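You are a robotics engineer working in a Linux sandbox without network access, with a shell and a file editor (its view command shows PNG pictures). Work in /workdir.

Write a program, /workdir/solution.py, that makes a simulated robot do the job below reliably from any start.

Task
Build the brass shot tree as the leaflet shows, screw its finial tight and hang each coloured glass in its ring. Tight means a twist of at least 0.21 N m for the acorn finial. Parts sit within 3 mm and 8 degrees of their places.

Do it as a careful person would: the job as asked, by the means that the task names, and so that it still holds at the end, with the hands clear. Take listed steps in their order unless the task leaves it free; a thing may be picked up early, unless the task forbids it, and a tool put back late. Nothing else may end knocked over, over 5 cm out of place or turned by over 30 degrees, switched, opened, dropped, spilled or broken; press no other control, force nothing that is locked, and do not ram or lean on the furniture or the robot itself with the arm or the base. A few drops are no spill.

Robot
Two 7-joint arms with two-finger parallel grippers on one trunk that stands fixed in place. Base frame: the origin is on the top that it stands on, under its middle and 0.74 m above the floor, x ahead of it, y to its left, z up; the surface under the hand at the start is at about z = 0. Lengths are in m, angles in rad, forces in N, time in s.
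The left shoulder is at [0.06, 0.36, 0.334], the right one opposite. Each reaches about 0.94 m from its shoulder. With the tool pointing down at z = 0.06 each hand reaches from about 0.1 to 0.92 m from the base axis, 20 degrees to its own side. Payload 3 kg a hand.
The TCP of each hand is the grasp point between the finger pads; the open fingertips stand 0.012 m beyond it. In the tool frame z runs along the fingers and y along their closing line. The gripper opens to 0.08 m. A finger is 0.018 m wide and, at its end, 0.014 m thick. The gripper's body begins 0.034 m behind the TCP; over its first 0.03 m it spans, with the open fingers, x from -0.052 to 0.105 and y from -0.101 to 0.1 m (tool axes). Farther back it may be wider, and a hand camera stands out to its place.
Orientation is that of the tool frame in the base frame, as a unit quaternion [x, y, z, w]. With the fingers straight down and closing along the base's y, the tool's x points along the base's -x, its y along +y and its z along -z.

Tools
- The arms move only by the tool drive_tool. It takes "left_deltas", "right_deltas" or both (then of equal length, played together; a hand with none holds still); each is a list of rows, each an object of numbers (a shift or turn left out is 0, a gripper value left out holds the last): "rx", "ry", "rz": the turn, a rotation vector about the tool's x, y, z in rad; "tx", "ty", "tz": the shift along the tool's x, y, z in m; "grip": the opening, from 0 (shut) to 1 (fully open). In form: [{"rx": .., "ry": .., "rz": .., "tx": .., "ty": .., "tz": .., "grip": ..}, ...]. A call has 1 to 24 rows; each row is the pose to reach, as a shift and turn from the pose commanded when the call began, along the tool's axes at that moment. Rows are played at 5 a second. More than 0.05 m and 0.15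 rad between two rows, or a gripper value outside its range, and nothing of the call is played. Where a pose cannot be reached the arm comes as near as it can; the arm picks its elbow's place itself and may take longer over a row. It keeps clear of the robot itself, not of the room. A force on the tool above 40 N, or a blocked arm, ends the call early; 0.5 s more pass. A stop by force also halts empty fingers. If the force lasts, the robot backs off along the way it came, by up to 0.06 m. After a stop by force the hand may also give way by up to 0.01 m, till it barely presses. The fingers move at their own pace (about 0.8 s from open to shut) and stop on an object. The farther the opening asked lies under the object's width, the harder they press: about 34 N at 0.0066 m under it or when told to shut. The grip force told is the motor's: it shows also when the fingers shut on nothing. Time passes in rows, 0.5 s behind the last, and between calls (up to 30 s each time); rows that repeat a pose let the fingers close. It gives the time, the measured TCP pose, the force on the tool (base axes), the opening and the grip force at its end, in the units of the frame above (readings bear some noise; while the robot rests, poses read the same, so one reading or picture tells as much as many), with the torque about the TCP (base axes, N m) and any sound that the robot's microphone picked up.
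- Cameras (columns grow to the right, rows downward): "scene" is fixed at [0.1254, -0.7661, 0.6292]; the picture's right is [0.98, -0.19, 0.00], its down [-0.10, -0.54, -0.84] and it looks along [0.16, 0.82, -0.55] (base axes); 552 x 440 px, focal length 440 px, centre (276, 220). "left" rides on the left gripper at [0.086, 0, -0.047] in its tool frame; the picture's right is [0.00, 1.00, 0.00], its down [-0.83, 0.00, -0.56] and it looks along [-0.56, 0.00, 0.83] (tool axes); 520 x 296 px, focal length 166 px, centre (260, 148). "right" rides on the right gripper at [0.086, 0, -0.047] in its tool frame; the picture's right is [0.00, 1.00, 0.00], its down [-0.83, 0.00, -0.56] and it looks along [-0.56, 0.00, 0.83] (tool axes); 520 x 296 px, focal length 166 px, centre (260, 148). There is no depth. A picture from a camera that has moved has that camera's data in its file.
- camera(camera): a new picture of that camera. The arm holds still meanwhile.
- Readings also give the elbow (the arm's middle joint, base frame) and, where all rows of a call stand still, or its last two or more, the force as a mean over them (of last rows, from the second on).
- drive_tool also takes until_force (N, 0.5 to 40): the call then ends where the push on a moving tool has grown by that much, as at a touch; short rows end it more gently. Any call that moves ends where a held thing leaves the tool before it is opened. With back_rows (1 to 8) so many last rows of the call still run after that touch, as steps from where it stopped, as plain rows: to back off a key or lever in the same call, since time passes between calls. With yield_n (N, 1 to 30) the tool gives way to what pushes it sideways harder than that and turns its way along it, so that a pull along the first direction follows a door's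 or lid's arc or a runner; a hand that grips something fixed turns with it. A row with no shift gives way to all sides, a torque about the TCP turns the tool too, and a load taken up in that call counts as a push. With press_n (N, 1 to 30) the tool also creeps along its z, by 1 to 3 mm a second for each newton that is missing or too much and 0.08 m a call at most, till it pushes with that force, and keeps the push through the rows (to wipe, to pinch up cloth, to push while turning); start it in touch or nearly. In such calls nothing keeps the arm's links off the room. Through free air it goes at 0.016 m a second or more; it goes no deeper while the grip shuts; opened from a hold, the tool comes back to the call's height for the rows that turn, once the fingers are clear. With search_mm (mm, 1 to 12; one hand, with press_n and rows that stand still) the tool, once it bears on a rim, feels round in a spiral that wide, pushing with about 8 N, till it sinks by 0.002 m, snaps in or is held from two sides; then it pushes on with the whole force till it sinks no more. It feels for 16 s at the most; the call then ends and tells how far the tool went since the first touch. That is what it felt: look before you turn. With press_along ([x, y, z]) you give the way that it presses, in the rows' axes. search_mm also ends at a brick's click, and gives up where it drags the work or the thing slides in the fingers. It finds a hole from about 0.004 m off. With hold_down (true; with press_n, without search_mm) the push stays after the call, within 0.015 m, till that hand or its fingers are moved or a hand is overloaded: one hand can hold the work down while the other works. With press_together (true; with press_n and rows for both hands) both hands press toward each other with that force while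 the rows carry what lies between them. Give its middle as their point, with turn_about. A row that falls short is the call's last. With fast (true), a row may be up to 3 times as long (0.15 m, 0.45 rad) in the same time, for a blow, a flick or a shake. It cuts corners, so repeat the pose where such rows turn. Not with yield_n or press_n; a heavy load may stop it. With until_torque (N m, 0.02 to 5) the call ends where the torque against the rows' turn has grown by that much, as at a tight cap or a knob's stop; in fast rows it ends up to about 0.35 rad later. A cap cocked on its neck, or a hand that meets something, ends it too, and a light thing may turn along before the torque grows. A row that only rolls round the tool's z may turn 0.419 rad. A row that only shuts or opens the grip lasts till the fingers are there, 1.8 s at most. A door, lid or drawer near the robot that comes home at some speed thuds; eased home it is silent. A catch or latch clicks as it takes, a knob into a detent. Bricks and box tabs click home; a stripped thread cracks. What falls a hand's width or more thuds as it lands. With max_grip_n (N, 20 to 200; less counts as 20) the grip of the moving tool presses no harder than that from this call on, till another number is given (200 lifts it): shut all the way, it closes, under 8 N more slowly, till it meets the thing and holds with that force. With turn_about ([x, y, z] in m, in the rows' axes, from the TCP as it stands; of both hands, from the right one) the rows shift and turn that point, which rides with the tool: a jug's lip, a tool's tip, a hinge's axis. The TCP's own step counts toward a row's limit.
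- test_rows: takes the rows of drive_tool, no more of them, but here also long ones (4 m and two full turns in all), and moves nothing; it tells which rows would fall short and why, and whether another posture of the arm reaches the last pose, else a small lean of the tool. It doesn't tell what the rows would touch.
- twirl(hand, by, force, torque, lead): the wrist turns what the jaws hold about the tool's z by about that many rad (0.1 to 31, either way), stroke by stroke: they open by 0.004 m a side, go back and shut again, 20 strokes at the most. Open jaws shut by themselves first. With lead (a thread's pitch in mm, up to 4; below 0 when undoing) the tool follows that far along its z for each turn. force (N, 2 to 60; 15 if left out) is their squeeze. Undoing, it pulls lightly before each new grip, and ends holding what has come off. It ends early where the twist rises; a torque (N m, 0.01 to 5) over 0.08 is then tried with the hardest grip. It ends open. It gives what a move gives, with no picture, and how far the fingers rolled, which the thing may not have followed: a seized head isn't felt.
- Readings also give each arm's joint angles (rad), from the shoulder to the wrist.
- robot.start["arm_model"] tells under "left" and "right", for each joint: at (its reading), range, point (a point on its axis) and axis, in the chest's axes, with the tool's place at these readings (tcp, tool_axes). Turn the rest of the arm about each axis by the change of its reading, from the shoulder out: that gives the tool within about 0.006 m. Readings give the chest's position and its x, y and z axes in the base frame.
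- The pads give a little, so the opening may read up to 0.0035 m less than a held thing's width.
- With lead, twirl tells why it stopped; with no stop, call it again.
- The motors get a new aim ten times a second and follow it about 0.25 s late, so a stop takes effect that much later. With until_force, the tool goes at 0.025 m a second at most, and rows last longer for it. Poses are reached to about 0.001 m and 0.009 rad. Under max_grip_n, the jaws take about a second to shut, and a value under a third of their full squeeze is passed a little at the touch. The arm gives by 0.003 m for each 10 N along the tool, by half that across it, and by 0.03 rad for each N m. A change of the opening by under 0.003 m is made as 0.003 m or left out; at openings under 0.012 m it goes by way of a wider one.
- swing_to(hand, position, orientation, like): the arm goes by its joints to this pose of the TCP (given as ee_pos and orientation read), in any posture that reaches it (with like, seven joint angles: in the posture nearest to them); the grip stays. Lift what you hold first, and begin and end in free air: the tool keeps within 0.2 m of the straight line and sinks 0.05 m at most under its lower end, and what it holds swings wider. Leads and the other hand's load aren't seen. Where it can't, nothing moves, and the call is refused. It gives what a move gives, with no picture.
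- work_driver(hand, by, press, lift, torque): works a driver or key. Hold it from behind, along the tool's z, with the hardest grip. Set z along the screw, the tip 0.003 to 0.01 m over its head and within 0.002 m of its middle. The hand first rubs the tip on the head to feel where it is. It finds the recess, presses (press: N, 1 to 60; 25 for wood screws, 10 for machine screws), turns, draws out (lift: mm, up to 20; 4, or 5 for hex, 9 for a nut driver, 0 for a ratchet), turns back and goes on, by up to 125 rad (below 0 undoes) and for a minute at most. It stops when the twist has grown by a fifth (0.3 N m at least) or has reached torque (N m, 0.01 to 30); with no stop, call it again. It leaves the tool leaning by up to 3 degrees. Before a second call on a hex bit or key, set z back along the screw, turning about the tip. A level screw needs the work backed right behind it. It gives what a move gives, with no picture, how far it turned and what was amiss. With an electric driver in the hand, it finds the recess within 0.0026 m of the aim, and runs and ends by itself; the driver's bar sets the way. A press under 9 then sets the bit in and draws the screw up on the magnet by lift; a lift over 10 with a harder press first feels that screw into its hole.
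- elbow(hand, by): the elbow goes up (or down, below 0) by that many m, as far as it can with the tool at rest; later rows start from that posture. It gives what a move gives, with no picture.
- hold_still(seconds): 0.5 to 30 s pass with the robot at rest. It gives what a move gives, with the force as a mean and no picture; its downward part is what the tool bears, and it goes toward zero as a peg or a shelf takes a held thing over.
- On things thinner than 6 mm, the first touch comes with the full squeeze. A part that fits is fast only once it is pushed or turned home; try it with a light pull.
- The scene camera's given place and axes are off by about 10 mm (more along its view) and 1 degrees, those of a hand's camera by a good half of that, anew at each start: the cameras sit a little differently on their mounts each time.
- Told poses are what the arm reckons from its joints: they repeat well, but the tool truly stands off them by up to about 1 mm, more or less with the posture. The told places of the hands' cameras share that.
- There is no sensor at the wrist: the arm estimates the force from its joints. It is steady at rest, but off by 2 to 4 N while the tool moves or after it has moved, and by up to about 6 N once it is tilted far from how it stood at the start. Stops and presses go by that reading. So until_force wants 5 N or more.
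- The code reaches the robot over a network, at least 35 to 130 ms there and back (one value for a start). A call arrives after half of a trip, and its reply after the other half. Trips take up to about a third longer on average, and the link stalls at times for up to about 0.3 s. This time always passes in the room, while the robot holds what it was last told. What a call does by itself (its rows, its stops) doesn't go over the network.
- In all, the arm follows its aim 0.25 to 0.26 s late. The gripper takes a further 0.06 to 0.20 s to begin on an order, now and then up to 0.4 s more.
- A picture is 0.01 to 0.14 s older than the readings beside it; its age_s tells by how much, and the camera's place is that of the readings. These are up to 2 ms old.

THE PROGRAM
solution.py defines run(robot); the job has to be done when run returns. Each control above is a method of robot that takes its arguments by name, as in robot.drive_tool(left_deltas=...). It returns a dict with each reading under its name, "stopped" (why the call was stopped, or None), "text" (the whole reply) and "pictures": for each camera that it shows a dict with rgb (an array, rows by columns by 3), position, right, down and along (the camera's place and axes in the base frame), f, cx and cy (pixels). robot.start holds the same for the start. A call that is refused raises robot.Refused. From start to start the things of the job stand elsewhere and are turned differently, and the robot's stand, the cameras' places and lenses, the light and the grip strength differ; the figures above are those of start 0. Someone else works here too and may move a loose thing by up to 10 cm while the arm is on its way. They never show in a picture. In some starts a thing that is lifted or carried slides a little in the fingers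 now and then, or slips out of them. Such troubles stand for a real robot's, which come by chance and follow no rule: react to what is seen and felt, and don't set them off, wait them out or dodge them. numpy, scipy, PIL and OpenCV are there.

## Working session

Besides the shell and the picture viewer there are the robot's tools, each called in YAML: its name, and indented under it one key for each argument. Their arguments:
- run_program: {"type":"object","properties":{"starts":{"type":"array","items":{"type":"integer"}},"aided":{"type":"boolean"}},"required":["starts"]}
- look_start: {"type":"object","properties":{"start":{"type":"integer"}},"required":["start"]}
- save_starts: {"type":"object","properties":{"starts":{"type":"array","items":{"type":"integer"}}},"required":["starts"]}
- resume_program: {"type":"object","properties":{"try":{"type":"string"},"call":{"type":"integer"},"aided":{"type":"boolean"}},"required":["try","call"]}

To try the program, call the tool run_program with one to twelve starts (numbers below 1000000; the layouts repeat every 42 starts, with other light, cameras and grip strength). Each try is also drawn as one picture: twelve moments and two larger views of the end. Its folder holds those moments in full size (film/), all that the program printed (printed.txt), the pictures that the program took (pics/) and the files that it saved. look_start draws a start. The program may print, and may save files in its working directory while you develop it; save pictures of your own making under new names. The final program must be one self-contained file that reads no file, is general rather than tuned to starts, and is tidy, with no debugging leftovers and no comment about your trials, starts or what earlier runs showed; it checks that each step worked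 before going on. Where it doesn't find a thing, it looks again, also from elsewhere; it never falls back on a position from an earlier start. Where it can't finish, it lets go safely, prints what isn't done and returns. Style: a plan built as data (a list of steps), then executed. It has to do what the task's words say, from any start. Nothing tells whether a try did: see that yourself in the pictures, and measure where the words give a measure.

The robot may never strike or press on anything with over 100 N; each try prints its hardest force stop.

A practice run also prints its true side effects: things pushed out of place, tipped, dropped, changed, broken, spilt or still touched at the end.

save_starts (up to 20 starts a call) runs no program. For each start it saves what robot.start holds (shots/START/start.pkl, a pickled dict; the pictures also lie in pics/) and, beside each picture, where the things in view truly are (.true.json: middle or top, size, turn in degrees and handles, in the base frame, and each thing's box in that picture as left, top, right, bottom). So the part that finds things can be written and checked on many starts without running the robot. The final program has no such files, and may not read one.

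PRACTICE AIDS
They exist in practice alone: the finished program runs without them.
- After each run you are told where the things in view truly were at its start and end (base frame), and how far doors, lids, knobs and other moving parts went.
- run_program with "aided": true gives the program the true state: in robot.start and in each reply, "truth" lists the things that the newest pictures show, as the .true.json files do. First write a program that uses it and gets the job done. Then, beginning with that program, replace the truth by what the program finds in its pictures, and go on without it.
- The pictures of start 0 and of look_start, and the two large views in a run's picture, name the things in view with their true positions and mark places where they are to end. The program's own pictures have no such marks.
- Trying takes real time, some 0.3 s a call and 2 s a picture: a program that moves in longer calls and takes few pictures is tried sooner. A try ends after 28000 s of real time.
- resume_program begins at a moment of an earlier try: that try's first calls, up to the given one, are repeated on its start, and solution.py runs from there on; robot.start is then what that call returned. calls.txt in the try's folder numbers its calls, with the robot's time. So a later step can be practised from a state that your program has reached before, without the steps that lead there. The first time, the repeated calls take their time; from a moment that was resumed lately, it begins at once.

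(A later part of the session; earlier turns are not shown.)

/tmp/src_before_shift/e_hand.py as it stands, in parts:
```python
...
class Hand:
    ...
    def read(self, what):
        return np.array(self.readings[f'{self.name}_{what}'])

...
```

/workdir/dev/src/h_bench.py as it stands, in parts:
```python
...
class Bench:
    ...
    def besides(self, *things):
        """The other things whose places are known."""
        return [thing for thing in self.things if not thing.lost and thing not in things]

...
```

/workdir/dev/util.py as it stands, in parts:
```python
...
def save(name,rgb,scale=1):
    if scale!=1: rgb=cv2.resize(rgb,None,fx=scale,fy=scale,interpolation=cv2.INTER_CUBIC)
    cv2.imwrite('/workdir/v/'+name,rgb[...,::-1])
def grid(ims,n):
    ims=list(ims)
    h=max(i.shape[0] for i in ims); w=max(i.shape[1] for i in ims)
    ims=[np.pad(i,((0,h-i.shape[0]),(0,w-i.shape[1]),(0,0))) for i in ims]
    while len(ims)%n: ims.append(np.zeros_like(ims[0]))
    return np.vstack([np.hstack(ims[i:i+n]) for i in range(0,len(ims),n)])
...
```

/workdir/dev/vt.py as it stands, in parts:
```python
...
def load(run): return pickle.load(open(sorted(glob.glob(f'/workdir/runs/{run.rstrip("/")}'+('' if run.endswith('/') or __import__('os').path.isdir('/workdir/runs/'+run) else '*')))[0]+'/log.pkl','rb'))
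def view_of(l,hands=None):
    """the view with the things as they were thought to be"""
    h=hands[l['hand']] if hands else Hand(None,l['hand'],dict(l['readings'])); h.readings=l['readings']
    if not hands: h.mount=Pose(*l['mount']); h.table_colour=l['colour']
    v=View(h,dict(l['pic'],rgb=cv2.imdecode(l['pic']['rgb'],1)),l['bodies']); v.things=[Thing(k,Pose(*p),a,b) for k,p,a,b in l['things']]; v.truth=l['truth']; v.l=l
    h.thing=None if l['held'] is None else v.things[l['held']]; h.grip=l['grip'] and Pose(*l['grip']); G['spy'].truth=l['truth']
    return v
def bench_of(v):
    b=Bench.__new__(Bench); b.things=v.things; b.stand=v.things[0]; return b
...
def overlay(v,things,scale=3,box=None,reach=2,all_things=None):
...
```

View /workdir/runs/050_start44/film.png

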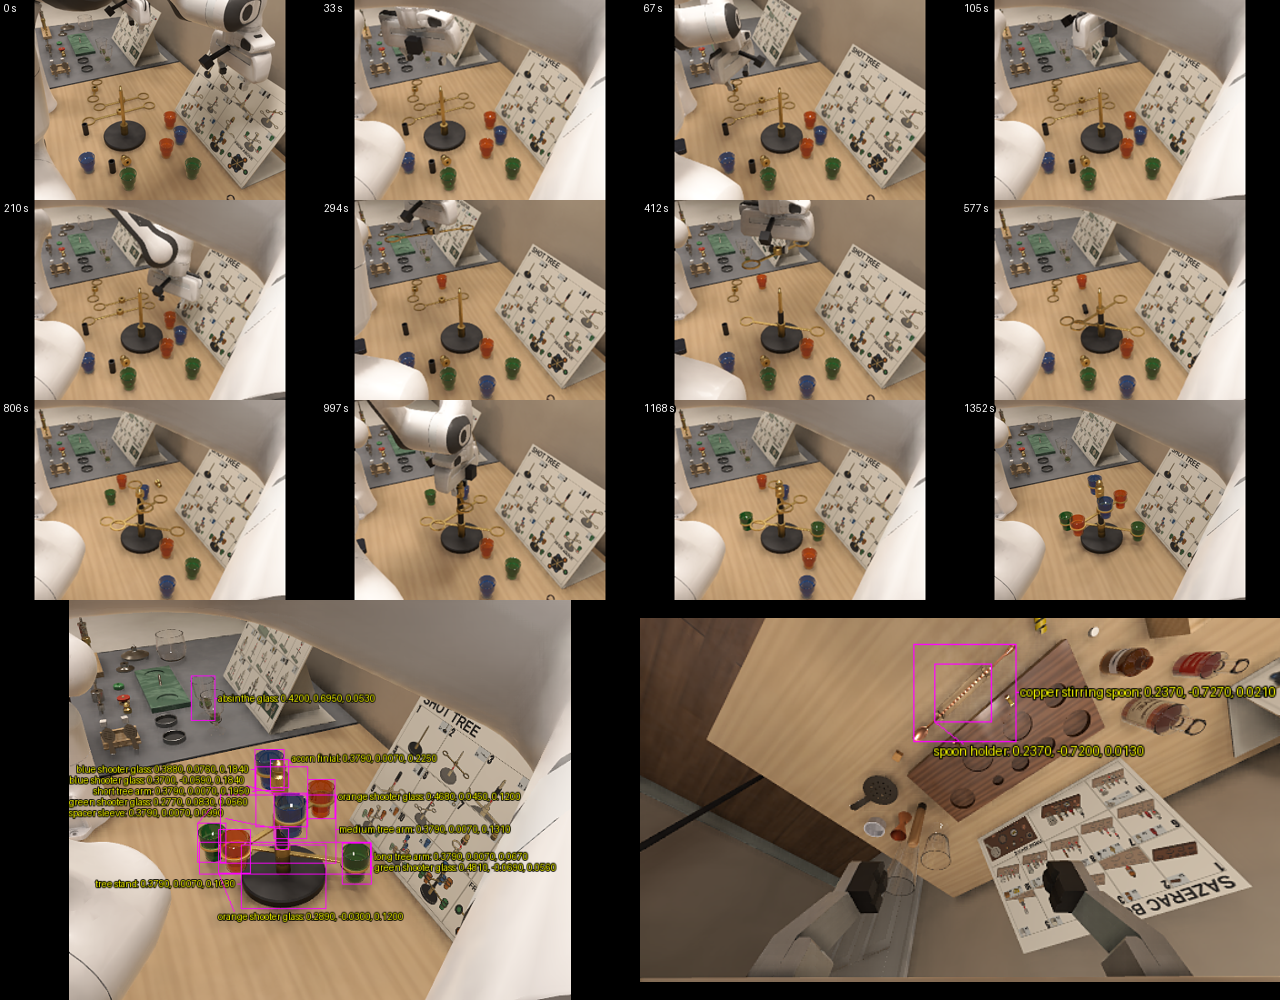

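run_program:
  starts: [56,57,59,60,61,63,66,67,68,69]
  aided: true

```text
start 56: the program ran to its end; ended at 1020 s after 561 calls; force stops 0; side effects: none; picture: runs/051_start56/film.png
truly, at the start (base frame, m): tree stand middle [0.356, -0.001, 0.108], turned 173.0 degrees; long tree arm middle [0.329, 0.164, 0.009], turned -1.0 degrees; spacer sleeve middle [0.19, 0.099, 0.023], turned 29.0 degrees; green shooter glass middle [0.526, -0.123, 0.029], turned -75.0 degrees; green shooter glass middle [0.118, -0.2, 0.029], turned 101.0 degrees; medium tree arm middle [0.296, 0.246, 0.009], turned -2.0 degrees; spacer sleeve middle [0.186, -0.153, 0.023], turned 25.0 degrees; orange shooter glass middle [0.394, -0.251, 0.029], turned -7.0 degrees; orange shooter glass middle [0.123, -0.122, 0.029], turned -176.0 degrees; short tree arm middle [0.307, 0.404, 0.009], turned -23.0 degrees; blue shooter glass middle [0.359, -0.163, 0.029], turned 34.0 degrees; blue shooter glass middle [0.53, -0.207, 0.029], turned -150.0 degrees; acorn finial middle [0.481, -0.052, 0.012], turned 179.0 degrees; shot tree leaflet middle [0.674, -0.11, 0.133], turned -90.0 degrees; red dasher bottle middle [0.465, -0.375, 0.05], turned -90.0 degrees; small rye bottle middle [0.49, -0.465, 0.07], turned -90.0 degrees
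truly, at the end (base frame, m): tree stand middle [0.356, -0.001, 0.108], turned 173.0 degrees; long tree arm middle [0.356, -0.001, 0.067], turned -126.0 degrees; spacer sleeve middle [0.356, -0.001, 0.099], turned -13.0 degrees; green shooter glass middle [0.43, 0.102, 0.056], turned -7.0 degrees; green shooter glass middle [0.284, -0.103, 0.056], turned -105.0 degrees; medium tree arm middle [0.356, -0.001, 0.131], turned -66.0 degrees; spacer sleeve middle [0.356, -0.001, 0.163], turned -34.0 degrees; orange shooter glass middle [0.317, 0.089, 0.12], turned 32.0 degrees; orange shooter glass middle [0.396, -0.089, 0.12], turned 118.0 degrees; short tree arm middle [0.356, -0.001, 0.195], turned -4.0 degrees; blue shooter glass middle [0.288, 0.003, 0.184], turned -120.0 degrees; blue shooter glass middle [0.425, -0.005, 0.184], turned -125.0 degrees; acorn finial middle [0.356, -0.001, 0.225], turned 24.0 degrees; copper stirring spoon middle [0.237, -0.727, 0.021], turned -90.0 degrees; absinthe glass middle [0.42, 0.695, 0.053], turned -90.0 degrees; spoon holder middle [0.237, -0.72, 0.013], turned -90.0 degrees
[68] thread the long arm: the long arm slipped out of the right hand
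[78] pick_out long arm True like 0.88 from (330.7 162.9 79.7) to (332.1 164.5 8.9) tilt 0 ERR (0.1 0.5 -0.1) yaw 0.1 tilt 0/0
[239] aside finial
[239] aside green glass
[298] set_on the finial: the finial slipped out of the left hand
[307] pick_out finial True like 0.65 from (535.4 225.9 35.6) to (530.8 228.7 12.7) tilt 102 ERR (-1.2 0.7 0.7) tilt 102/101
[561] The tree is built, its finial is tight and the six glasses hang in their rings.

start 57: the program ran to its end; ended at 986 s after 505 calls; force stops 0; side effects: none; picture: runs/051_start57/film.png
truly, at the start (base frame, m): tree stand middle [0.312, 0.015, 0.108], turned -90.0 degrees; long tree arm middle [0.394, 0.171, 0.009], turned 1.0 degrees; spacer sleeve middle [0.218, -0.124, 0.023], turned 170.0 degrees; green shooter glass middle [0.477, 0.066, 0.029], turned -122.0 degrees; green shooter glass middle [0.427, -0.152, 0.029], turned 79.0 degrees; medium tree arm middle [0.3, 0.281, 0.009], turned -3.0 degrees; spacer sleeve middle [0.42, -0.229, 0.023], turned 119.0 degrees; orange shooter glass middle [0.459, -0.035, 0.029], turned -107.0 degrees; orange shooter glass middle [0.153, -0.127, 0.029], turned 89.0 degrees; short tree arm middle [0.435, 0.404, 0.009], turned -165.0 degrees; blue shooter glass middle [0.295, -0.154, 0.029], turned -99.0 degrees; blue shooter glass middle [0.232, -0.265, 0.029], turned 10.0 degrees; acorn finial middle [0.137, 0.052, 0.012], turned -149.0 degrees; shot tree leaflet middle [0.674, -0.11, 0.133], turned -90.0 degrees; absinthe glass middle [0.42, 0.595, 0.053], turned -90.0 degrees; red dasher bottle middle [0.465, -0.375, 0.05], turned -90.0 degrees
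truly, at the end (base frame, m): tree stand middle [0.312, 0.015, 0.108], turned -91.0 degrees; long tree arm middle [0.312, 0.015, 0.067], turned -151.0 degrees; spacer sleeve middle [0.312, 0.015, 0.099], turned -58.0 degrees; green shooter glass middle [0.201, -0.046, 0.056], turned -33.0 degrees; green shooter glass middle [0.423, 0.076, 0.056], turned 123.0 degrees; medium tree arm middle [0.312, 0.015, 0.131], turned -92.0 degrees; spacer sleeve middle [0.312, 0.015, 0.163], turned 147.0 degrees; orange shooter glass middle [0.316, 0.112, 0.12], turned -49.0 degrees; orange shooter glass middle [0.309, -0.082, 0.12], turned 13.0 degrees; short tree arm middle [0.312, 0.015, 0.195], turned 148.0 degrees; blue shooter glass middle [0.255, 0.05, 0.184], turned -27.0 degrees; blue shooter glass middle [0.369, -0.021, 0.184], turned 69.0 degrees; acorn finial middle [0.312, 0.015, 0.225], turned -32.0 degrees; copper stirring spoon middle [0.237, -0.727, 0.021], turned -90.0 degrees; spoon holder middle [0.237, -0.72, 0.013], turned -90.0 degrees; bar board middle [0.38, -0.73, 0.022], turned -90.0 degrees
[54] aside green glass
[223] aside finial
[505] The tree is built, its finial is tight and the six glasses hang in their rings.

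start 59: the program ran to its end; ended at 880 s after 460 calls; force stops 0; side effects: none; picture: runs/051_start59/film.png
truly, at the start (base frame, m): tree stand middle [0.324, -0.062, 0.108], turned -88.0 degrees; long tree arm middle [0.39, 0.114, 0.009], turned -1.0 degrees; spacer sleeve middle [0.399, 0.348, 0.023], turned 85.0 degrees; green shooter glass middle [0.453, -0.095, 0.029], turned -63.0 degrees; green shooter glass middle [0.187, -0.052, 0.029], turned 38.0 degrees; medium tree arm middle [0.354, 0.196, 0.009], turned 1.0 degrees; spacer sleeve middle [0.166, 0.042, 0.023], turned -154.0 degrees; orange shooter glass middle [0.249, -0.25, 0.029], turned 59.0 degrees; orange shooter glass middle [0.154, -0.223, 0.029], turned 56.0 degrees; short tree arm middle [0.304, 0.274, 0.009], turned 3.0 degrees; blue shooter glass middle [0.443, -0.274, 0.029], turned 119.0 degrees; blue shooter glass middle [0.356, -0.218, 0.029], turned -99.0 degrees; acorn finial middle [0.116, 0.079, 0.012], turned -149.0 degrees; shot tree leaflet middle [0.624, -0.16, 0.133], turned -90.0 degrees; red dasher bottle middle [0.415, -0.425, 0.05], turned -90.0 degrees; absinthe glass middle [0.37, 0.545, 0.053], turned -90.0 degrees
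truly, at the end (base frame, m): tree stand middle [0.324, -0.062, 0.108], turned -88.0 degrees; long tree arm middle [0.324, -0.062, 0.067], turned -147.0 degrees; spacer sleeve middle [0.324, -0.062, 0.163], turned -16.0 degrees; green shooter glass middle [0.43, 0.005, 0.056], turned 16.0 degrees; green shooter glass middle [0.218, -0.13, 0.056], turned 101.0 degrees; medium tree arm middle [0.324, -0.062, 0.131], turned 92.0 degrees; orange shooter glass middle [0.32, 0.036, 0.12], turned -118.0 degrees; orange shooter glass middle [0.327, -0.16, 0.12], turned -44.0 degrees; short tree arm middle [0.324, -0.062, 0.195], turned -36.0 degrees; blue shooter glass middle [0.379, -0.103, 0.184], turned 117.0 degrees; blue shooter glass middle [0.269, -0.023, 0.184], turned -21.0 degrees; acorn finial middle [0.324, -0.062, 0.225], turned 43.0 degrees; copper stirring spoon middle [0.187, -0.777, 0.021], turned -90.0 degrees; bar board middle [0.33, -0.78, 0.022], turned -90.0 degrees; spoon holder middle [0.187, -0.77, 0.013], turned -90.0 degrees; pewter saucer middle [0.26, 0.645, 0.007], turned -90.0 degrees
[399] hang the blue glass: the blue glass is not seen in its place
[414] hang the blue glass: the blue glass is not where it was
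[422] pick_out blue glass True like 0.71 from (442.7 -273.6 29.0) to (451.8 -184.8 29.0) tilt 0 ERR (0.8 0.2 0.0) tilt 0/0
[460] The tree is built, its finial is tight and the six glasses hang in their rings.

start 60: the program ran to its end; ended at 1126 s after 594 calls; force stops 0; side effects: none; picture: runs/051_start60/film.png
truly, at the start (base frame, m): tree stand middle [0.313, 0.05, 0.108], turned -78.0 degrees; long tree arm middle [0.375, 0.18, 0.009], turned 0.0 degrees; spacer sleeve middle [0.14, -0.119, 0.023], turned -104.0 degrees; green shooter glass middle [0.449, 0.031, 0.029], turned -98.0 degrees; green shooter glass middle [0.381, -0.175, 0.029], turned -129.0 degrees; medium tree arm middle [0.31, 0.262, 0.009], turned 1.0 degrees; spacer sleeve middle [0.5, -0.14, 0.023], turned -55.0 degrees; orange shooter glass middle [0.431, -0.092, 0.029], turned 138.0 degrees; orange shooter glass middle [0.304, -0.284, 0.029], turned 123.0 degrees; short tree arm middle [0.297, 0.378, 0.009], turned -22.0 degrees; blue shooter glass middle [0.149, -0.223, 0.029], turned 22.0 degrees; blue shooter glass middle [0.421, -0.279, 0.029], turned 40.0 degrees; acorn finial middle [0.522, -0.07, 0.012], turned -4.0 degrees; shot tree leaflet middle [0.667, -0.103, 0.133], turned -89.0 degrees; red dasher bottle middle [0.465, -0.375, 0.05], turned -90.0 degrees; absinthe glass middle [0.42, 0.595, 0.053], turned -90.0 degrees
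truly, at the end (base frame, m): tree stand middle [0.313, 0.05, 0.108], turned -78.0 degrees; long tree arm middle [0.313, 0.05, 0.067], turned 45.0 degrees; spacer sleeve middle [0.313, 0.05, 0.099], turned -79.0 degrees; green shooter glass middle [0.402, 0.14, 0.056], turned -82.0 degrees; green shooter glass middle [0.224, -0.04, 0.056], turned 6.0 degrees; medium tree arm middle [0.313, 0.05, 0.131], turned -76.0 degrees; spacer sleeve middle [0.313, 0.051, 0.163], turned -147.0 degrees; orange shooter glass middle [0.336, -0.046, 0.12], turned -43.0 degrees; short tree arm middle [0.313, 0.05, 0.195], turned -14.0 degrees; blue shooter glass middle [0.379, 0.034, 0.184], turned 104.0 degrees; acorn finial middle [0.313, 0.05, 0.225], turned 41.0 degrees; copper stirring spoon middle [0.237, -0.727, 0.021], turned -90.0 degrees; spoon holder middle [0.237, -0.72, 0.013], turned -90.0 degrees; bar board middle [0.38, -0.73, 0.022], turned -90.0 degrees; lemon twist middle [0.24, -0.55, 0.009], turned -20.0 degrees
[68] thread the long arm: the long arm slipped out of the right hand
[77] pick_out long arm True like 0.83 from (375.1 180.3 190.9) to (376.7 181.8 8.9) tilt 0 ERR (0.7 0.8 -0.1) yaw -0.2 tilt 0/0
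[183] thread the sleeve: the sleeve slipped out of the right hand
[191] pick_out sleeve True like 0.83 from (502.7 -138.4 92.9) to (505.4 -177.4 9.8) tilt 90 ERR (0.4 0.6 -0.2) tilt 90/90
[191] aside sleeve
[273] aside finial
[307] pick_out finial True like 0.61 from (380.8 280.0 12.7) to (386.2 275.2 12.7) tilt 102 ERR (0.2 1.2 0.7) tilt 102/103
[319] set_on the finial: the finial slipped out of the left hand
[328] pick_out finial True like 0.57 from (387.4 274.3 35.1) to (382.5 281.1 12.7) tilt 102 ERR (0.5 1.1 0.7) tilt 102/101
[594] The tree is built, its finial is tight and the six glasses hang in their rings.

start 61: the program ran to its end; ended at 573 s after 282 calls; force stops 0; side effects: none; picture: runs/051_start61/film.png
truly, at the start (base frame, m): tree stand middle [0.284, -0.021, 0.108], turned -92.0 degrees; long tree arm middle [0.325, 0.13, 0.009], turned 0.0 degrees; spacer sleeve middle [0.405, 0.032, 0.023], turned -28.0 degrees; green shooter glass middle [0.357, -0.231, 0.029], turned -50.0 degrees; green shooter glass middle [0.413, -0.091, 0.029], turned 100.0 degrees; medium tree arm middle [0.393, 0.248, 0.009], turned 177.0 degrees; spacer sleeve middle [0.17, -0.054, 0.023], turned 140.0 degrees; orange shooter glass middle [0.393, -0.339, 0.029], turned 137.0 degrees; orange shooter glass middle [0.443, -0.174, 0.029], turned -110.0 degrees; short tree arm middle [0.325, 0.351, 0.009], turned 12.0 degrees; blue shooter glass middle [0.139, 0.049, 0.029], turned -160.0 degrees; blue shooter glass middle [0.236, -0.17, 0.029], turned 142.0 degrees; acorn finial middle [0.125, -0.173, 0.012], turned 45.0 degrees; shot tree leaflet middle [0.621, -0.125, 0.133], turned -89.0 degrees; red dasher bottle middle [0.415,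 -0.425, 0.05], turned -90.0 degrees; small rye bottle middle [0.44, -0.515, 0.07], turned -90.0 degrees
truly, at the end (base frame, m): tree stand middle [0.284, -0.021, 0.108], turned -92.0 degrees; long tree arm middle [0.325, 0.13, 0.009], turned 0.0 degrees; spacer sleeve middle [0.405, 0.032, 0.023], turned -28.0 degrees; green shooter glass middle [0.357, -0.231, 0.029], turned -50.0 degrees; green shooter glass middle [0.413, -0.091, 0.029], turned 100.0 degrees; medium tree arm middle [0.393, 0.248, 0.009], turned 177.0 degrees; spacer sleeve middle [0.44, -0.259, 0.023], turned -100.0 degrees; orange shooter glass middle [0.393, -0.339, 0.029], turned 137.0 degrees; orange shooter glass middle [0.443, -0.174, 0.029], turned -110.0 degrees; short tree arm middle [0.325, 0.351, 0.009], turned 12.0 degrees; blue shooter glass middle [0.242, -0.277, 0.029], turned 172.0 degrees; acorn finial middle [0.125, -0.173, 0.012], turned 45.0 degrees; copper stirring spoon middle [0.187, -0.777, 0.021], turned -90.0 degrees; bar board middle [0.33, -0.78, 0.022], turned -90.0 degrees; spoon holder middle [0.187, -0.77, 0.013], turned -90.0 degrees; amber rinse bottle middle [0.325, -0.525, 0.046], turned -90.0 degrees
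[55] aside blue glass
[80] aside blue glass
[96] thread the long arm: the blue glass slipped out of the right hand
[104] pick_out blue glass True like 0.68 from (138.5 47.2 99.5) to (92.3 23.5 20.9) tilt 79 ERR (0.3 0.5 -1.1) tilt 79/79
[104] aside blue glass
[104] aside sleeve
[140] thread the long arm: the blue glass is not where it was
[153] pick_out blue glass True like 0.72 from (91.1 23.8 20.9) to (92.6 23.5 20.9) tilt 79 ERR (0.6 0.5 -1.1) tilt 79/79
[153] aside blue glass
[165] thread the long arm: the blue glass is not where it was
[177] pick_out blue glass True like 0.67 from (91.1 24.1 20.9) to (92.1 23.3 20.9) tilt 79 ERR (0.1 0.3 -1.1) tilt 79/79
[177] aside blue glass
[186] thread the long arm: the blue glass is not where it was
[197] pick_out blue glass True like 0.69 from (91.2 23.4 20.9) to (92.3 23.0 20.9) tilt 79 ERR (0.3 -0.0 -1.1) tilt 79/79
[197] aside blue glass
[206] thread the long arm: the blue glass is not where it was
[219] pick_out blue glass True like 0.73 from (91.1 24.2 20.9) to (93.2 24.0 20.9) tilt 79 ERR (1.2 1.0 -1.1) tilt 79/79
[219] aside blue glass
[231] thread the long arm: the blue glass is not where it was
[242] pick_out blue glass True like 0.69 from (91.2 23.6 20.9) to (92.2 23.2 20.9) tilt 79 ERR (0.2 0.2 -1.1) tilt 79/79
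[242] aside blue glass
[251] thread the long arm: the blue glass is not where it was
[264] pick_out blue glass True like 0.71 from (91.2 23.5 20.9) to (93.1 24.2 20.9) tilt 79 ERR (1.1 1.2 -1.1) tilt 79/79
[264] aside blue glass
[276] thread the long arm: the blue glass is not where it was
[276] Stopped: could not thread the long arm. Not done: thread the long arm, true_up the long arm, thread the sleeve, thread the medium arm, true_up the medium arm, thread the sleeve, thread the short arm, true_up the short arm, set_on the finial, look_over the arms, true_up the long arm, true_up the medium arm, true_up the short arm, tighten the finial, hang the green glass, hang the green glass, hang the orange glass, hang the orange glass, hang the blue glass, hang the blue glass, inspect the parts.

start 63: the program ran to its end; ended at 1094 s after 526 calls; force stops 0; side effects: none; picture: runs/051_start63/film.png
truly, at the start (base frame, m): tree stand middle [0.383, 0.042, 0.108], turned -68.0 degrees; long tree arm middle [0.367, 0.184, 0.009], turned 1.0 degrees; spacer sleeve middle [0.435, 0.382, 0.023], turned 61.0 degrees; green shooter glass middle [0.37, -0.184, 0.029], turned 139.0 degrees; green shooter glass middle [0.18, -0.181, 0.029], turned -16.0 degrees; medium tree arm middle [0.365, 0.297, 0.009], turned 1.0 degrees; spacer sleeve middle [0.332, -0.271, 0.023], turned -93.0 degrees; orange shooter glass middle [0.502, -0.192, 0.029], turned 50.0 degrees; orange shooter glass middle [0.187, 0.012, 0.029], turned -50.0 degrees; short tree arm middle [0.284, 0.404, 0.009], turned -155.0 degrees; blue shooter glass middle [0.437, -0.3, 0.029], turned 6.0 degrees; blue shooter glass middle [0.208, -0.065, 0.029], turned 9.0 degrees; acorn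 finial middle [0.331, -0.105, 0.012], turned 123.0 degrees; shot tree leaflet middle [0.658, -0.042, 0.133], turned -89.0 degrees; red dasher bottle middle [0.465, -0.375, 0.05], turned -90.0 degrees; small rye bottle middle [0.49, -0.465, 0.07], turned -90.0 degrees
truly, at the end (base frame, m): tree stand middle [0.383, 0.042, 0.108], turned -68.0 degrees; long tree arm middle [0.383, 0.042, 0.067], turned -8.0 degrees; spacer sleeve middle [0.383, 0.041, 0.163], turned 24.0 degrees; green shooter glass middle [0.507, 0.025, 0.056], turned -134.0 degrees; green shooter glass middle [0.257, 0.059, 0.056], turned 81.0 degrees; medium tree arm middle [0.383, 0.042, 0.131], turned -127.0 degrees; spacer sleeve middle [0.383, 0.042, 0.099], turned -65.0 degrees; orange shooter glass middle [0.325, -0.037, 0.12], turned 74.0 degrees; orange shooter glass middle [0.441, 0.12, 0.12], turned -55.0 degrees; short tree arm middle [0.383, 0.042, 0.195], turned 114.0 degrees; blue shooter glass middle [0.41, -0.02, 0.184], turned -120.0 degrees; blue shooter glass middle [0.355, 0.105, 0.184], turned -72.0 degrees; acorn finial middle [0.383, 0.042, 0.225], turned 148.0 degrees; copper stirring spoon middle [0.237, -0.727, 0.021], turned -90.0 degrees; absinthe glass middle [0.42, 0.695, 0.053], turned -90.0 degrees; spoon holder middle [0.237, -0.72, 0.013], turned -90.0 degrees
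[127] thread the medium arm: the medium arm slipped out of the right hand
[137] pick_out medium arm True like 0.91 from (366.4 296.7 32.1) to (364.9 299.1 8.9) tilt 0 ERR (-0.1 1.1 -0.1) yaw 0.4 tilt 0/0
[144] thread the medium arm: the medium arm is not where it was
[153] pick_out medium arm True like 0.88 from (364.9 299.1 8.9) to (367.9 241.6 8.9) tilt 0 ERR (-0.1 0.6 -0.1) yaw -0.3 tilt 0/0
[238] aside finial
[238] aside green glass
[526] The tree is built, its finial is tight and the six glasses hang in their rings.

start 66: the program ran to its end; ended at 1137 s after 626 calls; force stops 0; side effects: none; picture: runs/051_start66/film.png
truly, at the start (base frame, m): tree stand middle [0.421, 0.008, 0.108], turned -85.0 degrees; long tree arm middle [0.298, 0.136, 0.009], turned 0.0 degrees; spacer sleeve middle [0.17, -0.125, 0.023], turned 154.0 degrees; green shooter glass middle [0.232, -0.232, 0.029], turned -77.0 degrees; green shooter glass middle [0.246, -0.149, 0.029], turned -68.0 degrees; medium tree arm middle [0.349, 0.203, 0.009], turned -1.0 degrees; spacer sleeve middle [0.133, 0.074, 0.023], turned -169.0 degrees; orange shooter glass middle [0.462, -0.239, 0.029], turned -109.0 degrees; orange shooter glass middle [0.284, 0.012, 0.029], turned 41.0 degrees; short tree arm middle [0.351, 0.333, 0.009], turned -174.0 degrees; blue shooter glass middle [0.191, 0.009, 0.029], turned 125.0 degrees; blue shooter glass middle [0.11, -0.189, 0.029], turned 53.0 degrees; acorn finial middle [0.431, -0.131, 0.012], turned 158.0 degrees; shot tree leaflet middle [0.624, -0.16, 0.133], turned -90.0 degrees; red dasher bottle middle [0.415, -0.425, 0.05], turned -90.0 degrees; mist pump middle [0.31, -0.435, 0.057], turned -90.0 degrees
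truly, at the end (base frame, m): tree stand middle [0.421, 0.008, 0.108], turned -85.0 degrees; long tree arm middle [0.421, 0.008, 0.067], turned 34.0 degrees; spacer sleeve middle [0.421, 0.008, 0.099], turned -127.0 degrees; green shooter glass middle [0.316, -0.063, 0.056], turned 78.0 degrees; green shooter glass middle [0.526, 0.079, 0.056], turned -110.0 degrees; medium tree arm middle [0.421, 0.008, 0.131], turned -84.0 degrees; spacer sleeve middle [0.421, 0.008, 0.163], turned -177.0 degrees; orange shooter glass middle [0.372, 0.232, 0.021], turned 173.0 degrees; orange shooter glass middle [0.41, 0.105, 0.12], turned -42.0 degrees; short tree arm middle [0.421, 0.008, 0.195], turned 157.0 degrees; blue shooter glass middle [0.191, 0.009, 0.029], turned 125.0 degrees; blue shooter glass middle [0.11, -0.189, 0.029], turned 53.0 degrees; acorn finial middle [0.421, 0.008, 0.225], turned 22.0 degrees; shot tree leaflet middle [0.624, -0.16, 0.133], turned -90.0 degrees; copper stirring spoon middle [0.187, -0.777, 0.021], turned -90.0 degrees; bar board middle [0.33, -0.78, 0.022], turned -90.0 degrees
[196] aside finial
[196] aside orange glass
[413] hang the orange glass: the orange glass slipped out of the right hand
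[423] pick_out orange glass True like 0.67 from (378.8 258.2 99.8) to (432.6 266.3 20.9) tilt 79 ERR (-0.4 0.3 -1.1) tilt 79/79
[455] hang the orange glass: the orange glass sat badly in the fingers
[491] hang the orange glass: the medium arm is not where it was
[512] hang the orange glass: the medium arm is not where it was
[544] hang the orange glass: the medium arm is not where it was
[564] hang the orange glass: the medium arm is not where it was
[584] hang the orange glass: the medium arm is not where it was
[604] hang the orange glass: the medium arm is not where it was
[604] Stopped: could not hang the orange glass. Not done: hang the orange glass, hang the blue glass, hang the blue glass, inspect the parts.

start 67: the program ran to its end; ended at 952 s after 489 calls; force stops 0; side effects: none; picture: runs/051_start67/film.png
truly, at the start (base frame, m): tree stand middle [0.346, 0.056, 0.108], turned -93.0 degrees; long tree arm middle [0.375, 0.18, 0.009], turned 0.0 degrees; spacer sleeve middle [0.395, -0.14, 0.023], turned -58.0 degrees; green shooter glass middle [0.478, -0.124, 0.029], turned 122.0 degrees; green shooter glass middle [0.136, -0.189, 0.029], turned 101.0 degrees; medium tree arm middle [0.403, 0.256, 0.009], turned -6.0 degrees; spacer sleeve middle [0.155, 0.175, 0.023], turned -137.0 degrees; orange shooter glass middle [0.323, -0.279, 0.029], turned -108.0 degrees; orange shooter glass middle [0.302, -0.081, 0.029], turned -103.0 degrees; short tree arm middle [0.31, 0.385, 0.009], turned -141.0 degrees; blue shooter glass middle [0.183, 0.106, 0.029], turned 141.0 degrees; blue shooter glass middle [0.107, 0.014, 0.029], turned -5.0 degrees; acorn finial middle [0.249, -0.221, 0.012], turned 95.0 degrees; shot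 tree leaflet middle [0.652, -0.057, 0.133], turned -87.0 degrees; red dasher bottle middle [0.465, -0.375, 0.05], turned -90.0 degrees; mist pump middle [0.36, -0.385, 0.057], turned -90.0 degrees
truly, at the end (base frame, m): tree stand middle [0.346, 0.056, 0.108], turned -93.0 degrees; long tree arm middle [0.347, 0.056, 0.067], turned -154.0 degrees; spacer sleeve middle [0.347, 0.056, 0.099], turned -110.0 degrees; green shooter glass middle [0.461, 0.111, 0.056], turned 89.0 degrees; green shooter glass middle [0.232, 0.001, 0.056], turned -10.0 degrees; medium tree arm middle [0.347, 0.056, 0.131], turned -93.0 degrees; spacer sleeve middle [0.346, 0.056, 0.163], turned -126.0 degrees; orange shooter glass middle [0.341, -0.041, 0.12], turned 25.0 degrees; orange shooter glass middle [0.352, 0.152, 0.12], turned 14.0 degrees; short tree arm middle [0.347, 0.056, 0.195], turned 145.0 degrees; blue shooter glass middle [0.291, 0.095, 0.184], turned -103.0 degrees; blue shooter glass middle [0.403, 0.016, 0.184], turned 96.0 degrees; acorn finial middle [0.346, 0.056, 0.225], turned 9.0 degrees; copper stirring spoon middle [0.237, -0.727, 0.021], turned -90.0 degrees; absinthe glass middle [0.42, 0.695, 0.053], turned -90.0 degrees; spoon holder middle [0.237, -0.72, 0.013], turned -90.0 degrees
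[54] aside blue glass
[217] aside green glass
[489] The tree is built, its finial is tight and the six glasses hang in their rings.

start 68: the program ran to its end; ended at 1220 s after 650 calls; force stops 0; side effects: none; picture: runs/051_start68/film.png
truly, at the start (base frame, m): tree stand middle [0.352, 0.073, 0.108], turned -88.0 degrees; long tree arm middle [0.46, 0.215, 0.009], turned -5.0 degrees; spacer sleeve middle [0.244, 0.142, 0.023], turned -166.0 degrees; green shooter glass middle [0.169, -0.083, 0.029], turned 93.0 degrees; green shooter glass middle [0.487, -0.114, 0.029], turned -2.0 degrees; medium tree arm middle [0.413, 0.328, 0.009], turned -9.0 degrees; spacer sleeve middle [0.21, 0.077, 0.023], turned -151.0 degrees; orange shooter glass middle [0.482, -0.033, 0.029], turned 116.0 degrees; orange shooter glass middle [0.093, -0.077, 0.029], turned -35.0 degrees; short tree arm middle [0.353, 0.424, 0.009], turned -175.0 degrees; blue shooter glass middle [0.315, -0.062, 0.029], turned -109.0 degrees; blue shooter glass middle [0.288, -0.143, 0.029], turned 158.0 degrees; acorn finial middle [0.401, -0.049, 0.012], turned 152.0 degrees; shot tree leaflet middle [0.665, -0.07, 0.133], turned -90.0 degrees; absinthe glass middle [0.42, 0.645, 0.053], turned -90.0 degrees; absinthe glass middle [0.42, 0.745, 0.053], turned -90.0 degrees
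truly, at the end (base frame, m): tree stand middle [0.352, 0.073, 0.108], turned -88.0 degrees; long tree arm middle [0.352, 0.073, 0.067], turned 32.0 degrees; spacer sleeve middle [0.352, 0.073, 0.099], turned -168.0 degrees; green shooter glass middle [0.46, 0.14, 0.056], turned 109.0 degrees; green shooter glass middle [0.245, 0.007, 0.056], turned -46.0 degrees; medium tree arm middle [0.352, 0.073, 0.131], turned -88.0 degrees; spacer sleeve middle [0.351, 0.073, 0.163], turned 164.0 degrees; orange shooter glass middle [0.349, 0.171, 0.12], turned -64.0 degrees; orange shooter glass middle [0.355, -0.024, 0.12], turned -94.0 degrees; short tree arm middle [0.352, 0.073, 0.195], turned 151.0 degrees; blue shooter glass middle [0.293, 0.106, 0.184], turned 12.0 degrees; blue shooter glass middle [0.411, 0.04, 0.184], turned 159.0 degrees; acorn finial middle [0.352, 0.073, 0.225], turned 11.0 degrees; absinthe glass middle [0.42, 0.745, 0.053], turned -90.0 degrees; copper stirring spoon middle [0.237, -0.677, 0.021], turned -90.0 degrees; slotted spoon middle [0.212, 0.677, 0.016], turned -90.0 degrees
[72] thread the long arm: the long arm slipped out of the left hand
[79] pick_out long arm True like 0.81 from (430.4 162.3 345.4) to (430.9 168.7 8.9) tilt 0 ERR (-0.1 -0.3 -0.1) yaw 0.1 tilt 0/0
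[153] thread the medium arm: the medium arm slipped out of the left hand
[160] pick_out medium arm True like 0.83 from (412.0 328.8 343.0) to (413.3 332.2 8.9) tilt 0 ERR (0.3 0.2 -0.1) yaw 0.4 tilt 0/0
[188] aside blue glass
[188] aside blue glass
[273] thread the short arm: the short arm slipped out of the left hand
[281] pick_out short arm True like 0.87 from (352.1 424.3 79.1) to (352.3 425.7 8.9) tilt 0 ERR (0.3 -0.3 -0.1) yaw -0.2 tilt 0/0
[307] aside finial
[307] aside green glass
[330] aside orange glass
[383] pick_out finial True like 0.60 from (237.4 -140.1 12.7) to (237.5 -144.3 12.7) tilt 102 ERR (0.5 -0.3 0.7) tilt 102/101
[650] The tree is built, its finial is tight and the six glasses hang in their rings.

start 69: the program ran to its end; ended at 491 s after 221 calls; force stops 0; side effects: none; picture: runs/051_start69/film.png
truly, at the start (base frame, m): tree stand middle [0.343, 0.047, 0.108], turned -86.0 degrees; long tree arm middle [0.361, 0.177, 0.009], turned -3.0 degrees; spacer sleeve middle [0.106, 0.232, 0.023], turned -171.0 degrees; green shooter glass middle [0.254, -0.133, 0.029], turned -25.0 degrees; green shooter glass middle [0.073, -0.233, 0.029], turned 96.0 degrees; medium tree arm middle [0.344, 0.259, 0.009], turned 0.0 degrees; orange shooter glass middle [0.369, -0.239, 0.029], turned -138.0 degrees; orange shooter glass middle [0.148, -0.119, 0.029], turned 180.0 degrees; short tree arm middle [0.33, 0.386, 0.009], turned -141.0 degrees; blue shooter glass middle [0.192, 0.028, 0.029], turned 99.0 degrees; blue shooter glass middle [0.367, -0.094, 0.029], turned 162.0 degrees; acorn finial middle [0.496, -0.072, 0.012], turned 30.0 degrees; small rye bottle middle [0.49, -0.465, 0.07], turned -90.0 degrees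; shot tree leaflet middle [0.649, -0.032, 0.133], turned -92.0 degrees; amber rinse bottle middle [0.375, -0.475, 0.046], turned -90.0 degrees; sazerac leaflet middle [0.674, -0.73, 0.133], turned -90.0 degrees
truly, at the end (base frame, m): tree stand middle [0.343, 0.047, 0.108], turned -86.0 degrees; long tree arm middle [0.343, 0.047, 0.067], turned -26.0 degrees; spacer sleeve middle [0.343, 0.046, 0.099], turned -137.0 degrees; green shooter glass middle [0.254, -0.133, 0.029], turned -25.0 degrees; green shooter glass middle [0.073, -0.233, 0.029], turned 96.0 degrees; medium tree arm middle [0.343, 0.047, 0.131], turned 34.0 degrees; spacer sleeve middle [0.206, -0.322, 0.01], turned -46.0 degrees; orange shooter glass middle [0.369, -0.239, 0.029], turned -138.0 degrees; orange shooter glass middle [0.148, -0.119, 0.029], turned 180.0 degrees; short tree arm middle [0.33, 0.386, 0.009], turned -141.0 degrees; blue shooter glass middle [0.192, 0.028, 0.029], turned 99.0 degrees; blue shooter glass middle [0.367, -0.094, 0.029], turned 162.0 degrees; acorn finial middle [0.496, -0.072, 0.012], turned 30.0 degrees; copper stirring spoon middle [0.237, -0.727, 0.021], turned -90.0 degrees; absinthe glass middle [0.42, 0.695, 0.053], turned -90.0 degrees; spoon holder middle [0.237, -0.72, 0.013], turned -90.0 degrees
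[160] thread the sleeve: the sleeve slipped out of the left hand
[171] pick_out sleeve True like 0.80 from (264.2 -286.1 261.8) to (206.3 -322.5 9.8) tilt 90 ERR (0.3 -0.5 -0.2) tilt 90/90
[171] aside sleeve
[171] thread the sleeve: there is no way to take the sleeve
[171] aside sleeve
[171] thread the sleeve: there is no way to take the sleeve
[180] pick_out sleeve True like 0.76 from (206.3 -322.5 9.8) to (206.2 -323.0 9.8) tilt 90 ERR (0.2 -1.0 -0.2) tilt 90/90
[180] aside sleeve
[180] thread the sleeve: there is no way to take the sleeve
[192] pick_out sleeve True like 0.84 from (206.2 -323.0 9.8) to (206.7 -322.0 9.8) tilt 90 ERR (0.7 -0.0 -0.2) tilt 90/90
[192] aside sleeve
[192] thread the sleeve: there is no way to take the sleeve
[203] pick_out sleeve True like 0.85 from (206.7 -322.0 9.8) to (206.9 -321.8 9.8) tilt 90 ERR (0.9 0.2 -0.2) tilt 90/90
[203] aside sleeve
[203] thread the sleeve: there is no way to take the sleeve
[211] pick_out sleeve True like 0.82 from (206.9 -321.8 9.8) to (206.0 -322.8 9.8) tilt 90 ERR (-0.0 -0.8 -0.2) tilt 90/90
[211] aside sleeve
[211] thread the sleeve: there is no way to take the sleeve
[219] pick_out sleeve True like 0.84 from (206.0 -322.8 9.8) to (206.1 -322.6 9.8) tilt 90 ERR (0.1 -0.6 -0.2) tilt 90/90
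[219] aside sleeve
[219] thread the sleeve: there is no way to take the sleeve
[219] Stopped: could not thread the sleeve. Not done: thread the sleeve, thread the short arm, true_up the short arm, set_on the finial, look_over the arms, true_up the long arm, true_up the medium arm, true_up the short arm, tighten the finial, hang the green glass, hang the green glass, hang the orange glass, hang the orange glass, hang the blue glass, hang the blue glass, inspect the parts.
```

```bash
cd /workdir; awk '/\[96\]/,/\[180\]/' runs/051_start61/log.txt | grep -v "swing\|drive" | cut -c1-200 | head -50; echo; awk '/\[423\]/,/\[516\]/' runs/051_start66/log.txt | grep -v "swing\|drive" | cut -c1-200 | head -70
```

```text
!! thread the long arm: the blue glass slipped out of the right hand
    [100] pic 20 right
    [102] pic 21 right
    [104] pic 22 right
!! pick_out blue glass True like 0.68 from (138.5 47.2 99.5) to (92.3 23.5 20.9) tilt 79 ERR (0.3 0.5 -1.1) tilt 79/79
!! aside blue glass
!! aside sleeve
  GRASP sleeve left (170.4 -54.1 43.0) yaw -195 tilt 0 cost 1.1 out 0
    [112] pic 23 left
  confirm sleeve True like 0.90 shift (-1.6 0.5 0.0) ERR (-1.2 0.4 0.0) tilt 0/0
  neighbours blu 0.75:0.57 fin 0.75:0.77
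    [114] pic 24 left
  confirm sleeve True like 0.83 shift (0.1 -0.0 -0.0) ERR (-1.1 0.3 -0.0) tilt 0/0
    [124] pic 25 left
  grip sleeve True sup 0.78/55 slide (-0.0 0.1 -0.4) [0.1 0.2 0. ] ERR (0.2 -0.6 -0.5) tilt 0/1
  neighbours gre 0.74:0.81 gre 0.00:-1.00 ora 0.85:0.83 ora 1.00:0.80 blu 0.90:0.74
    [129] pic 26 left
  confirm sleeve True like 0.92 shift (-0.3 0.2 0.0) ERR (-0.3 -0.8 0.0) tilt 0/0
  GRASP blue glass left (77.2 16.4 24.2) yaw 25 tilt -42 cost 33.5 out 2
    [136] pic 27 left
  confirm blue glass True like 0.65 shift (-1.2 0.2 0.0) ERR (-0.9 0.8 -1.1) tilt 79/79
  neighbours
    [140] pic 28 left
  confirm blue glass False like -1.00 shift (0.0 0.0 0.0) ERR (-0.9 0.8 -1.1) tilt 79/79
!! thread the long arm: the blue glass is not where it was
    [149] pic 29 right
    [151] pic 30 right
    [153] pic 31 right
!! pick_out blue glass True like 0.72 from (91.1 23.8 20.9) to (92.6 23.5 20.9) tilt 79 ERR (0.6 0.5 -1.1) tilt 79/79
!! aside blue glass
  GRASP blue glass left (77.5 16.3 24.2) yaw 26 tilt -42 cost 31.6 out 2
    [161] pic 32 left
  confirm blue glass True like 0.71 shift (-1.5 0.7 0.0) ERR (-0.9 1.1 -1.1) tilt 79/79
  neighbours
    [165] pic 33 left
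  confirm blue glass False like -1.00 shift (0.0 0.0 0.0) ERR (-0.9 1.1 -1.1) tilt 79/79
!! thread the long arm: the blue glass is not where it was
    [172] pic 34 left
    [174] pic 35 left
    [177] pic 36 left
!! pick_out blue glass True like 0.67 from (91.1 24.1 20.9) to (92.1 23.3 20.9) tilt 79 ERR (0.1 0.3 -1.1) tilt 79/79
!! aside blue glass
  GRASP blue glass left (77.2 15.8 24.2) yaw 27 tilt -42 cost 32.1 out 2

    [423] pic 83 left
!! pick_out orange glass True like 0.67 from (378.8 258.2 99.8) to (432.6 266.3 20.9) tilt 79 ERR (-0.4 0.3 -1.1) tilt 79/79
  GRASP orange glass left (449.1 268.8 24.2) yaw -171 tilt 6 cost 1.1 out 0
    [428] pic 84 left
  confirm orange glass True like 0.72 shift (-1.7 -1.7 -0.0) ERR (-2.1 -1.4 -1.1) tilt 79/79
  neighbours
    [430] pic 85 left
  confirm orange glass True like 0.71 shift (0.2 -1.0 0.0) ERR (-2.0 -2.4 -1.1) tilt 79/79
    [440] pic 86 left
  sight medium arm sup 0.59/36 shift (1.6 1.0 -0.0) ERR (0.3 -0.4 -0.1) yaw 0.5 tilt 0/0
  grip orange glass True sup 0.64/34 slide (1.2 0.2 1.5) [-0.  -6.2 -0.4] ERR (-0.3 -1.9 -2.2) tilt 6/1
    [443] pic 87 left
  sight medium arm sup 0.58/22 shift (0.0 0.0 0.0) ERR (0.3 -0.4 -0.1) yaw 0.5 tilt 0/0
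  grip orange glass True sup 0.56/27 slide (-0.3 -0.1 -0.5) [-0.   6.   1.3] ERR (0.2 -0.1 -2.1) tilt 6/7
    [446] pic 88 left
  sight medium arm sup 0.60/36 shift (1.3 0.7 -0.1) ERR (0.3 -0.4 -0.1) yaw 0.5 tilt 0/0
  grip orange glass True sup 0.78/36 slide (0.4 0.0 -0.2) [-0.1 -6.1 -1.1] ERR (-0.6 -1.6 -1.1) tilt 6/1
    [449] pic 89 left
  grip orange glass True sup 0.69/27 slide (-0.7 -0.0 0.0) [0.1 6.6 1.6] ERR (-1.4 -1.5 -0.4) tilt 72/72
  neighbours
    [454] pic 90 left
  confirm orange glass True like 0.72 shift (-2.4 2.8 0.0) ERR (-1.7 -1.7 -1.1) tilt 79/79
!! hang the orange glass: the orange glass sat badly in the fingers
  GRASP orange glass right (410.4 -206.2 24.2) yaw 44 tilt -6 cost 0.8 out 0
    [462] pic 91 right
  confirm orange glass True like 0.60 shift (1.8 1.1 0.0) ERR (0.1 -0.6 -1.1) tilt 79/79
  neighbours
    [464] pic 92 right
  confirm orange glass True like 0.62 shift (0.0 -0.2 0.0) ERR (0.1 -0.8 -1.1) tilt 79/79
    [474] pic 93 right
  sight medium arm sup 0.00/0 shift (0.0 0.0 0.0) ERR (0.3 -0.4 -0.1) yaw 0.5 tilt 0/0
  grip orange glass True sup 0.68/75 slide (0.8 0.1 1.0) [-0.   0.5  0.3] ERR (0.7 -0.5 -1.7) tilt 1/2
    [476] pic 94 right
  sight medium arm sup 0.13/265 shift (-1.2 -4.5 -1.5) ERR (2.1 -4.6 -0.1) yaw -1.2 tilt 0/0
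  grip orange glass True sup 0.64/72 slide (-0.0 0.1 -0.1) [ 0.   0.3 -0.3] ERR (0.8 -0.5 -1.6) tilt 1/1
    [478] pic 95 right
  sight medium arm sup 0.18/285 shift (-2.8 0.8 -1.2) ERR (3.6 -3.5 -0.1) yaw -3.7 tilt 0/0
  grip orange glass True sup 0.61/71 slide (0.4 -0.4 -0.3) [-0.  -0.2  0.1] ERR (0.7 -0.4 -2.0) tilt 1/0
    [480] pic 96 right
  sight medium arm sup 0.11/272 shift (2.9 -2.3 -1.5) ERR (4.0 -5.9 -0.1) yaw -2.1 tilt 0/0
  grip orange glass True sup 0.64/72 slide (-0.2 0.2 -0.1) [-0.  -0.4  0.4] ERR (0.1 -0.3 -1.7) tilt 1/1
    [482] pic 97 right
  sight medium arm sup 0.14/273 shift (0.2 -0.4 -1.4) ERR (3.5 -6.4 -0.1) yaw -1.6 tilt 0/0
  grip orange glass True sup 0.70/71 slide (-0.3 0.0 -0.1) [-0.   0.6 -0.2] ERR (0.8 -0.6 -1.2) tilt 1/1
    [489] pic 98 right
  sight medium arm sup 0.11/358 shift (-0.5 -9.2 -3.4) ERR (-14.7 -21.0 -0.1) yaw 9.3 tilt 0/0
  grip orange glass True sup 0.61/60 slide (-0.2 -0.0 0.5) [-0.  -0.1  0.1] ERR (-0.2 0.0 -1.0) tilt 0/1
    [491] pic 99 right
!! hang the orange glass: the medium arm is not where it was
    [498] pic 100 left
    [500] pic 101 left
    [502] pic 102 left
    [504] pic 103 left
    [510] pic 104 right
  sight medium arm sup 0.00/0 shift (0.0 0.0 0.0) ERR (-14.9 -22.8 -0.1) yaw 9.3 tilt 0/0
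  grip orange glass True sup 0.58/75 slide (-0.1 0.0 -0.0) [ 0.   0.1 -0.2] ERR (-0.2 -0.3 -0.5) tilt 0/1
    [512] pic 105 right
!! hang the orange glass: the medium arm is not where it was
```

```bash
cd /workdir/dev; awk '/\[464\]/,/\[492\]/' ../runs/051_start66/log.txt | grep "swing\|drive" | cut -c1-230; cat > /tmp/d1.py <<'E'
exec(open('/workdir/dev/vt.py').read())
ims=[]
for run,I in (('051_start61',(27,28)),('051_start66',(86,87,93,94,98,105))):
    D=load(run); L=D['log']
    for i in I:
        v=view_of(L[i]); b=bench_of(v)
        T=[t for t in b.things if (t.kind=='medium arm' or t is v.hand.thing) ] if '66' in run else [t for t in b.things if t.lying]
        im=overlay(v,T,scale=2,all_things=b.besides()); im=cv2.resize(im,None,fx=0.75,fy=0.75,interpolation=cv2.INTER_AREA); cv2.putText(im,str(i),(5,20),0,0.7,(255,0,0),2); ims.append(im)
save('a.png',grid(ims,2))
E
python /tmp/d1.py
```

```text
    [465] drive r [0.4126, -0.2049, 0.0237] F[-0.1, -1.8, 0.8] g0.0665 t903.6 
    [466] drive r [0.4119, -0.2058, 0.0236] F[0.1, -1.7, 1.0] g0.0665 t904.4 
    [467] drive r [0.4121, -0.2056, 0.0243] F[0.6, -1.6, 0.6] g0.0458 t906.0 
    [468] drive r [0.4116, -0.2059, 0.0443] F[0.5, -2.3, -0.7] g0.0458 t907.0 
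    [469] drive r [0.4106, -0.2064, 0.094] F[0.8, -1.3, -0.2] g0.0458 t908.0 
    [470] drive r [0.4102, -0.2058, 0.3494] F[0.3, -1.5, -0.8] g0.0458 t910.3 
    [471] swing r [0.3883, -0.1427, 0.3211] F[-0.2, -1.9, 0.3] g0.0458 t912.6 
    [472] swing r [0.4329, -0.0895, 0.3496] F[1.8, -0.7, -1.3] g0.0458 t914.7 
    [475] drive r [0.4319, -0.0894, 0.1847] F[3.1, -0.4, -1.4] g0.0458 t916.7 
    [477] drive r [0.4315, -0.0934, 0.1846] F[2.8, 0.3, -1.6] g0.0458 t917.9 
    [479] drive r [0.4282, -0.093, 0.1847] F[2.8, -0.5, -1.4] g0.0458 t919.0 
    [481] drive r [0.4306, -0.0951, 0.1839] F[2.6, -1.2, -0.9] g0.0458 t920.0 
    [483] drive r [0.432, -0.0952, 0.184] F[2.4, -2.1, -1.0] g0.0458 t921.1 
    [484] drive r [0.4323, -0.0951, 0.1753] F[2.4, -1.6, -0.8] g0.0458 t922.3 6.0
    [485] drive r [0.4323, -0.095, 0.1705] F[3.7, -1.7, 0.9] g0.0458 t923.8 6.0 stopped in row 5 (right hand): the force on the tool changed by as much as was asked; the commanded pose now lies on the row's line, as far along as t
    [486] drive r [0.4326, -0.0949, 0.1705] F[2.5, -2.2, 0.3] g0.0458 t924.9 7.0 stopped in row 3 (right hand): the force on the tool changed by as much as was asked; the commanded pose now lies on the row's line, as far along as 
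    [487] drive r [0.4318, -0.0952, 0.1843] F[3.9, -2.2, -1.6] g0.0458 t925.9 
    [488] drive r [0.4318, -0.0952, 0.1841] F[3.5, -1.8, -1.9] g0.0458 t926.6 
    [490] drive r [0.43, -0.1017, 0.1839] F[3.2, -1.1, -1.8] g0.0458 t927.8 
    [492] drive r [0.4317, -0.1022, 0.35] F[2.4, -1.2, -1.2] g0.0458 t929.7 
```

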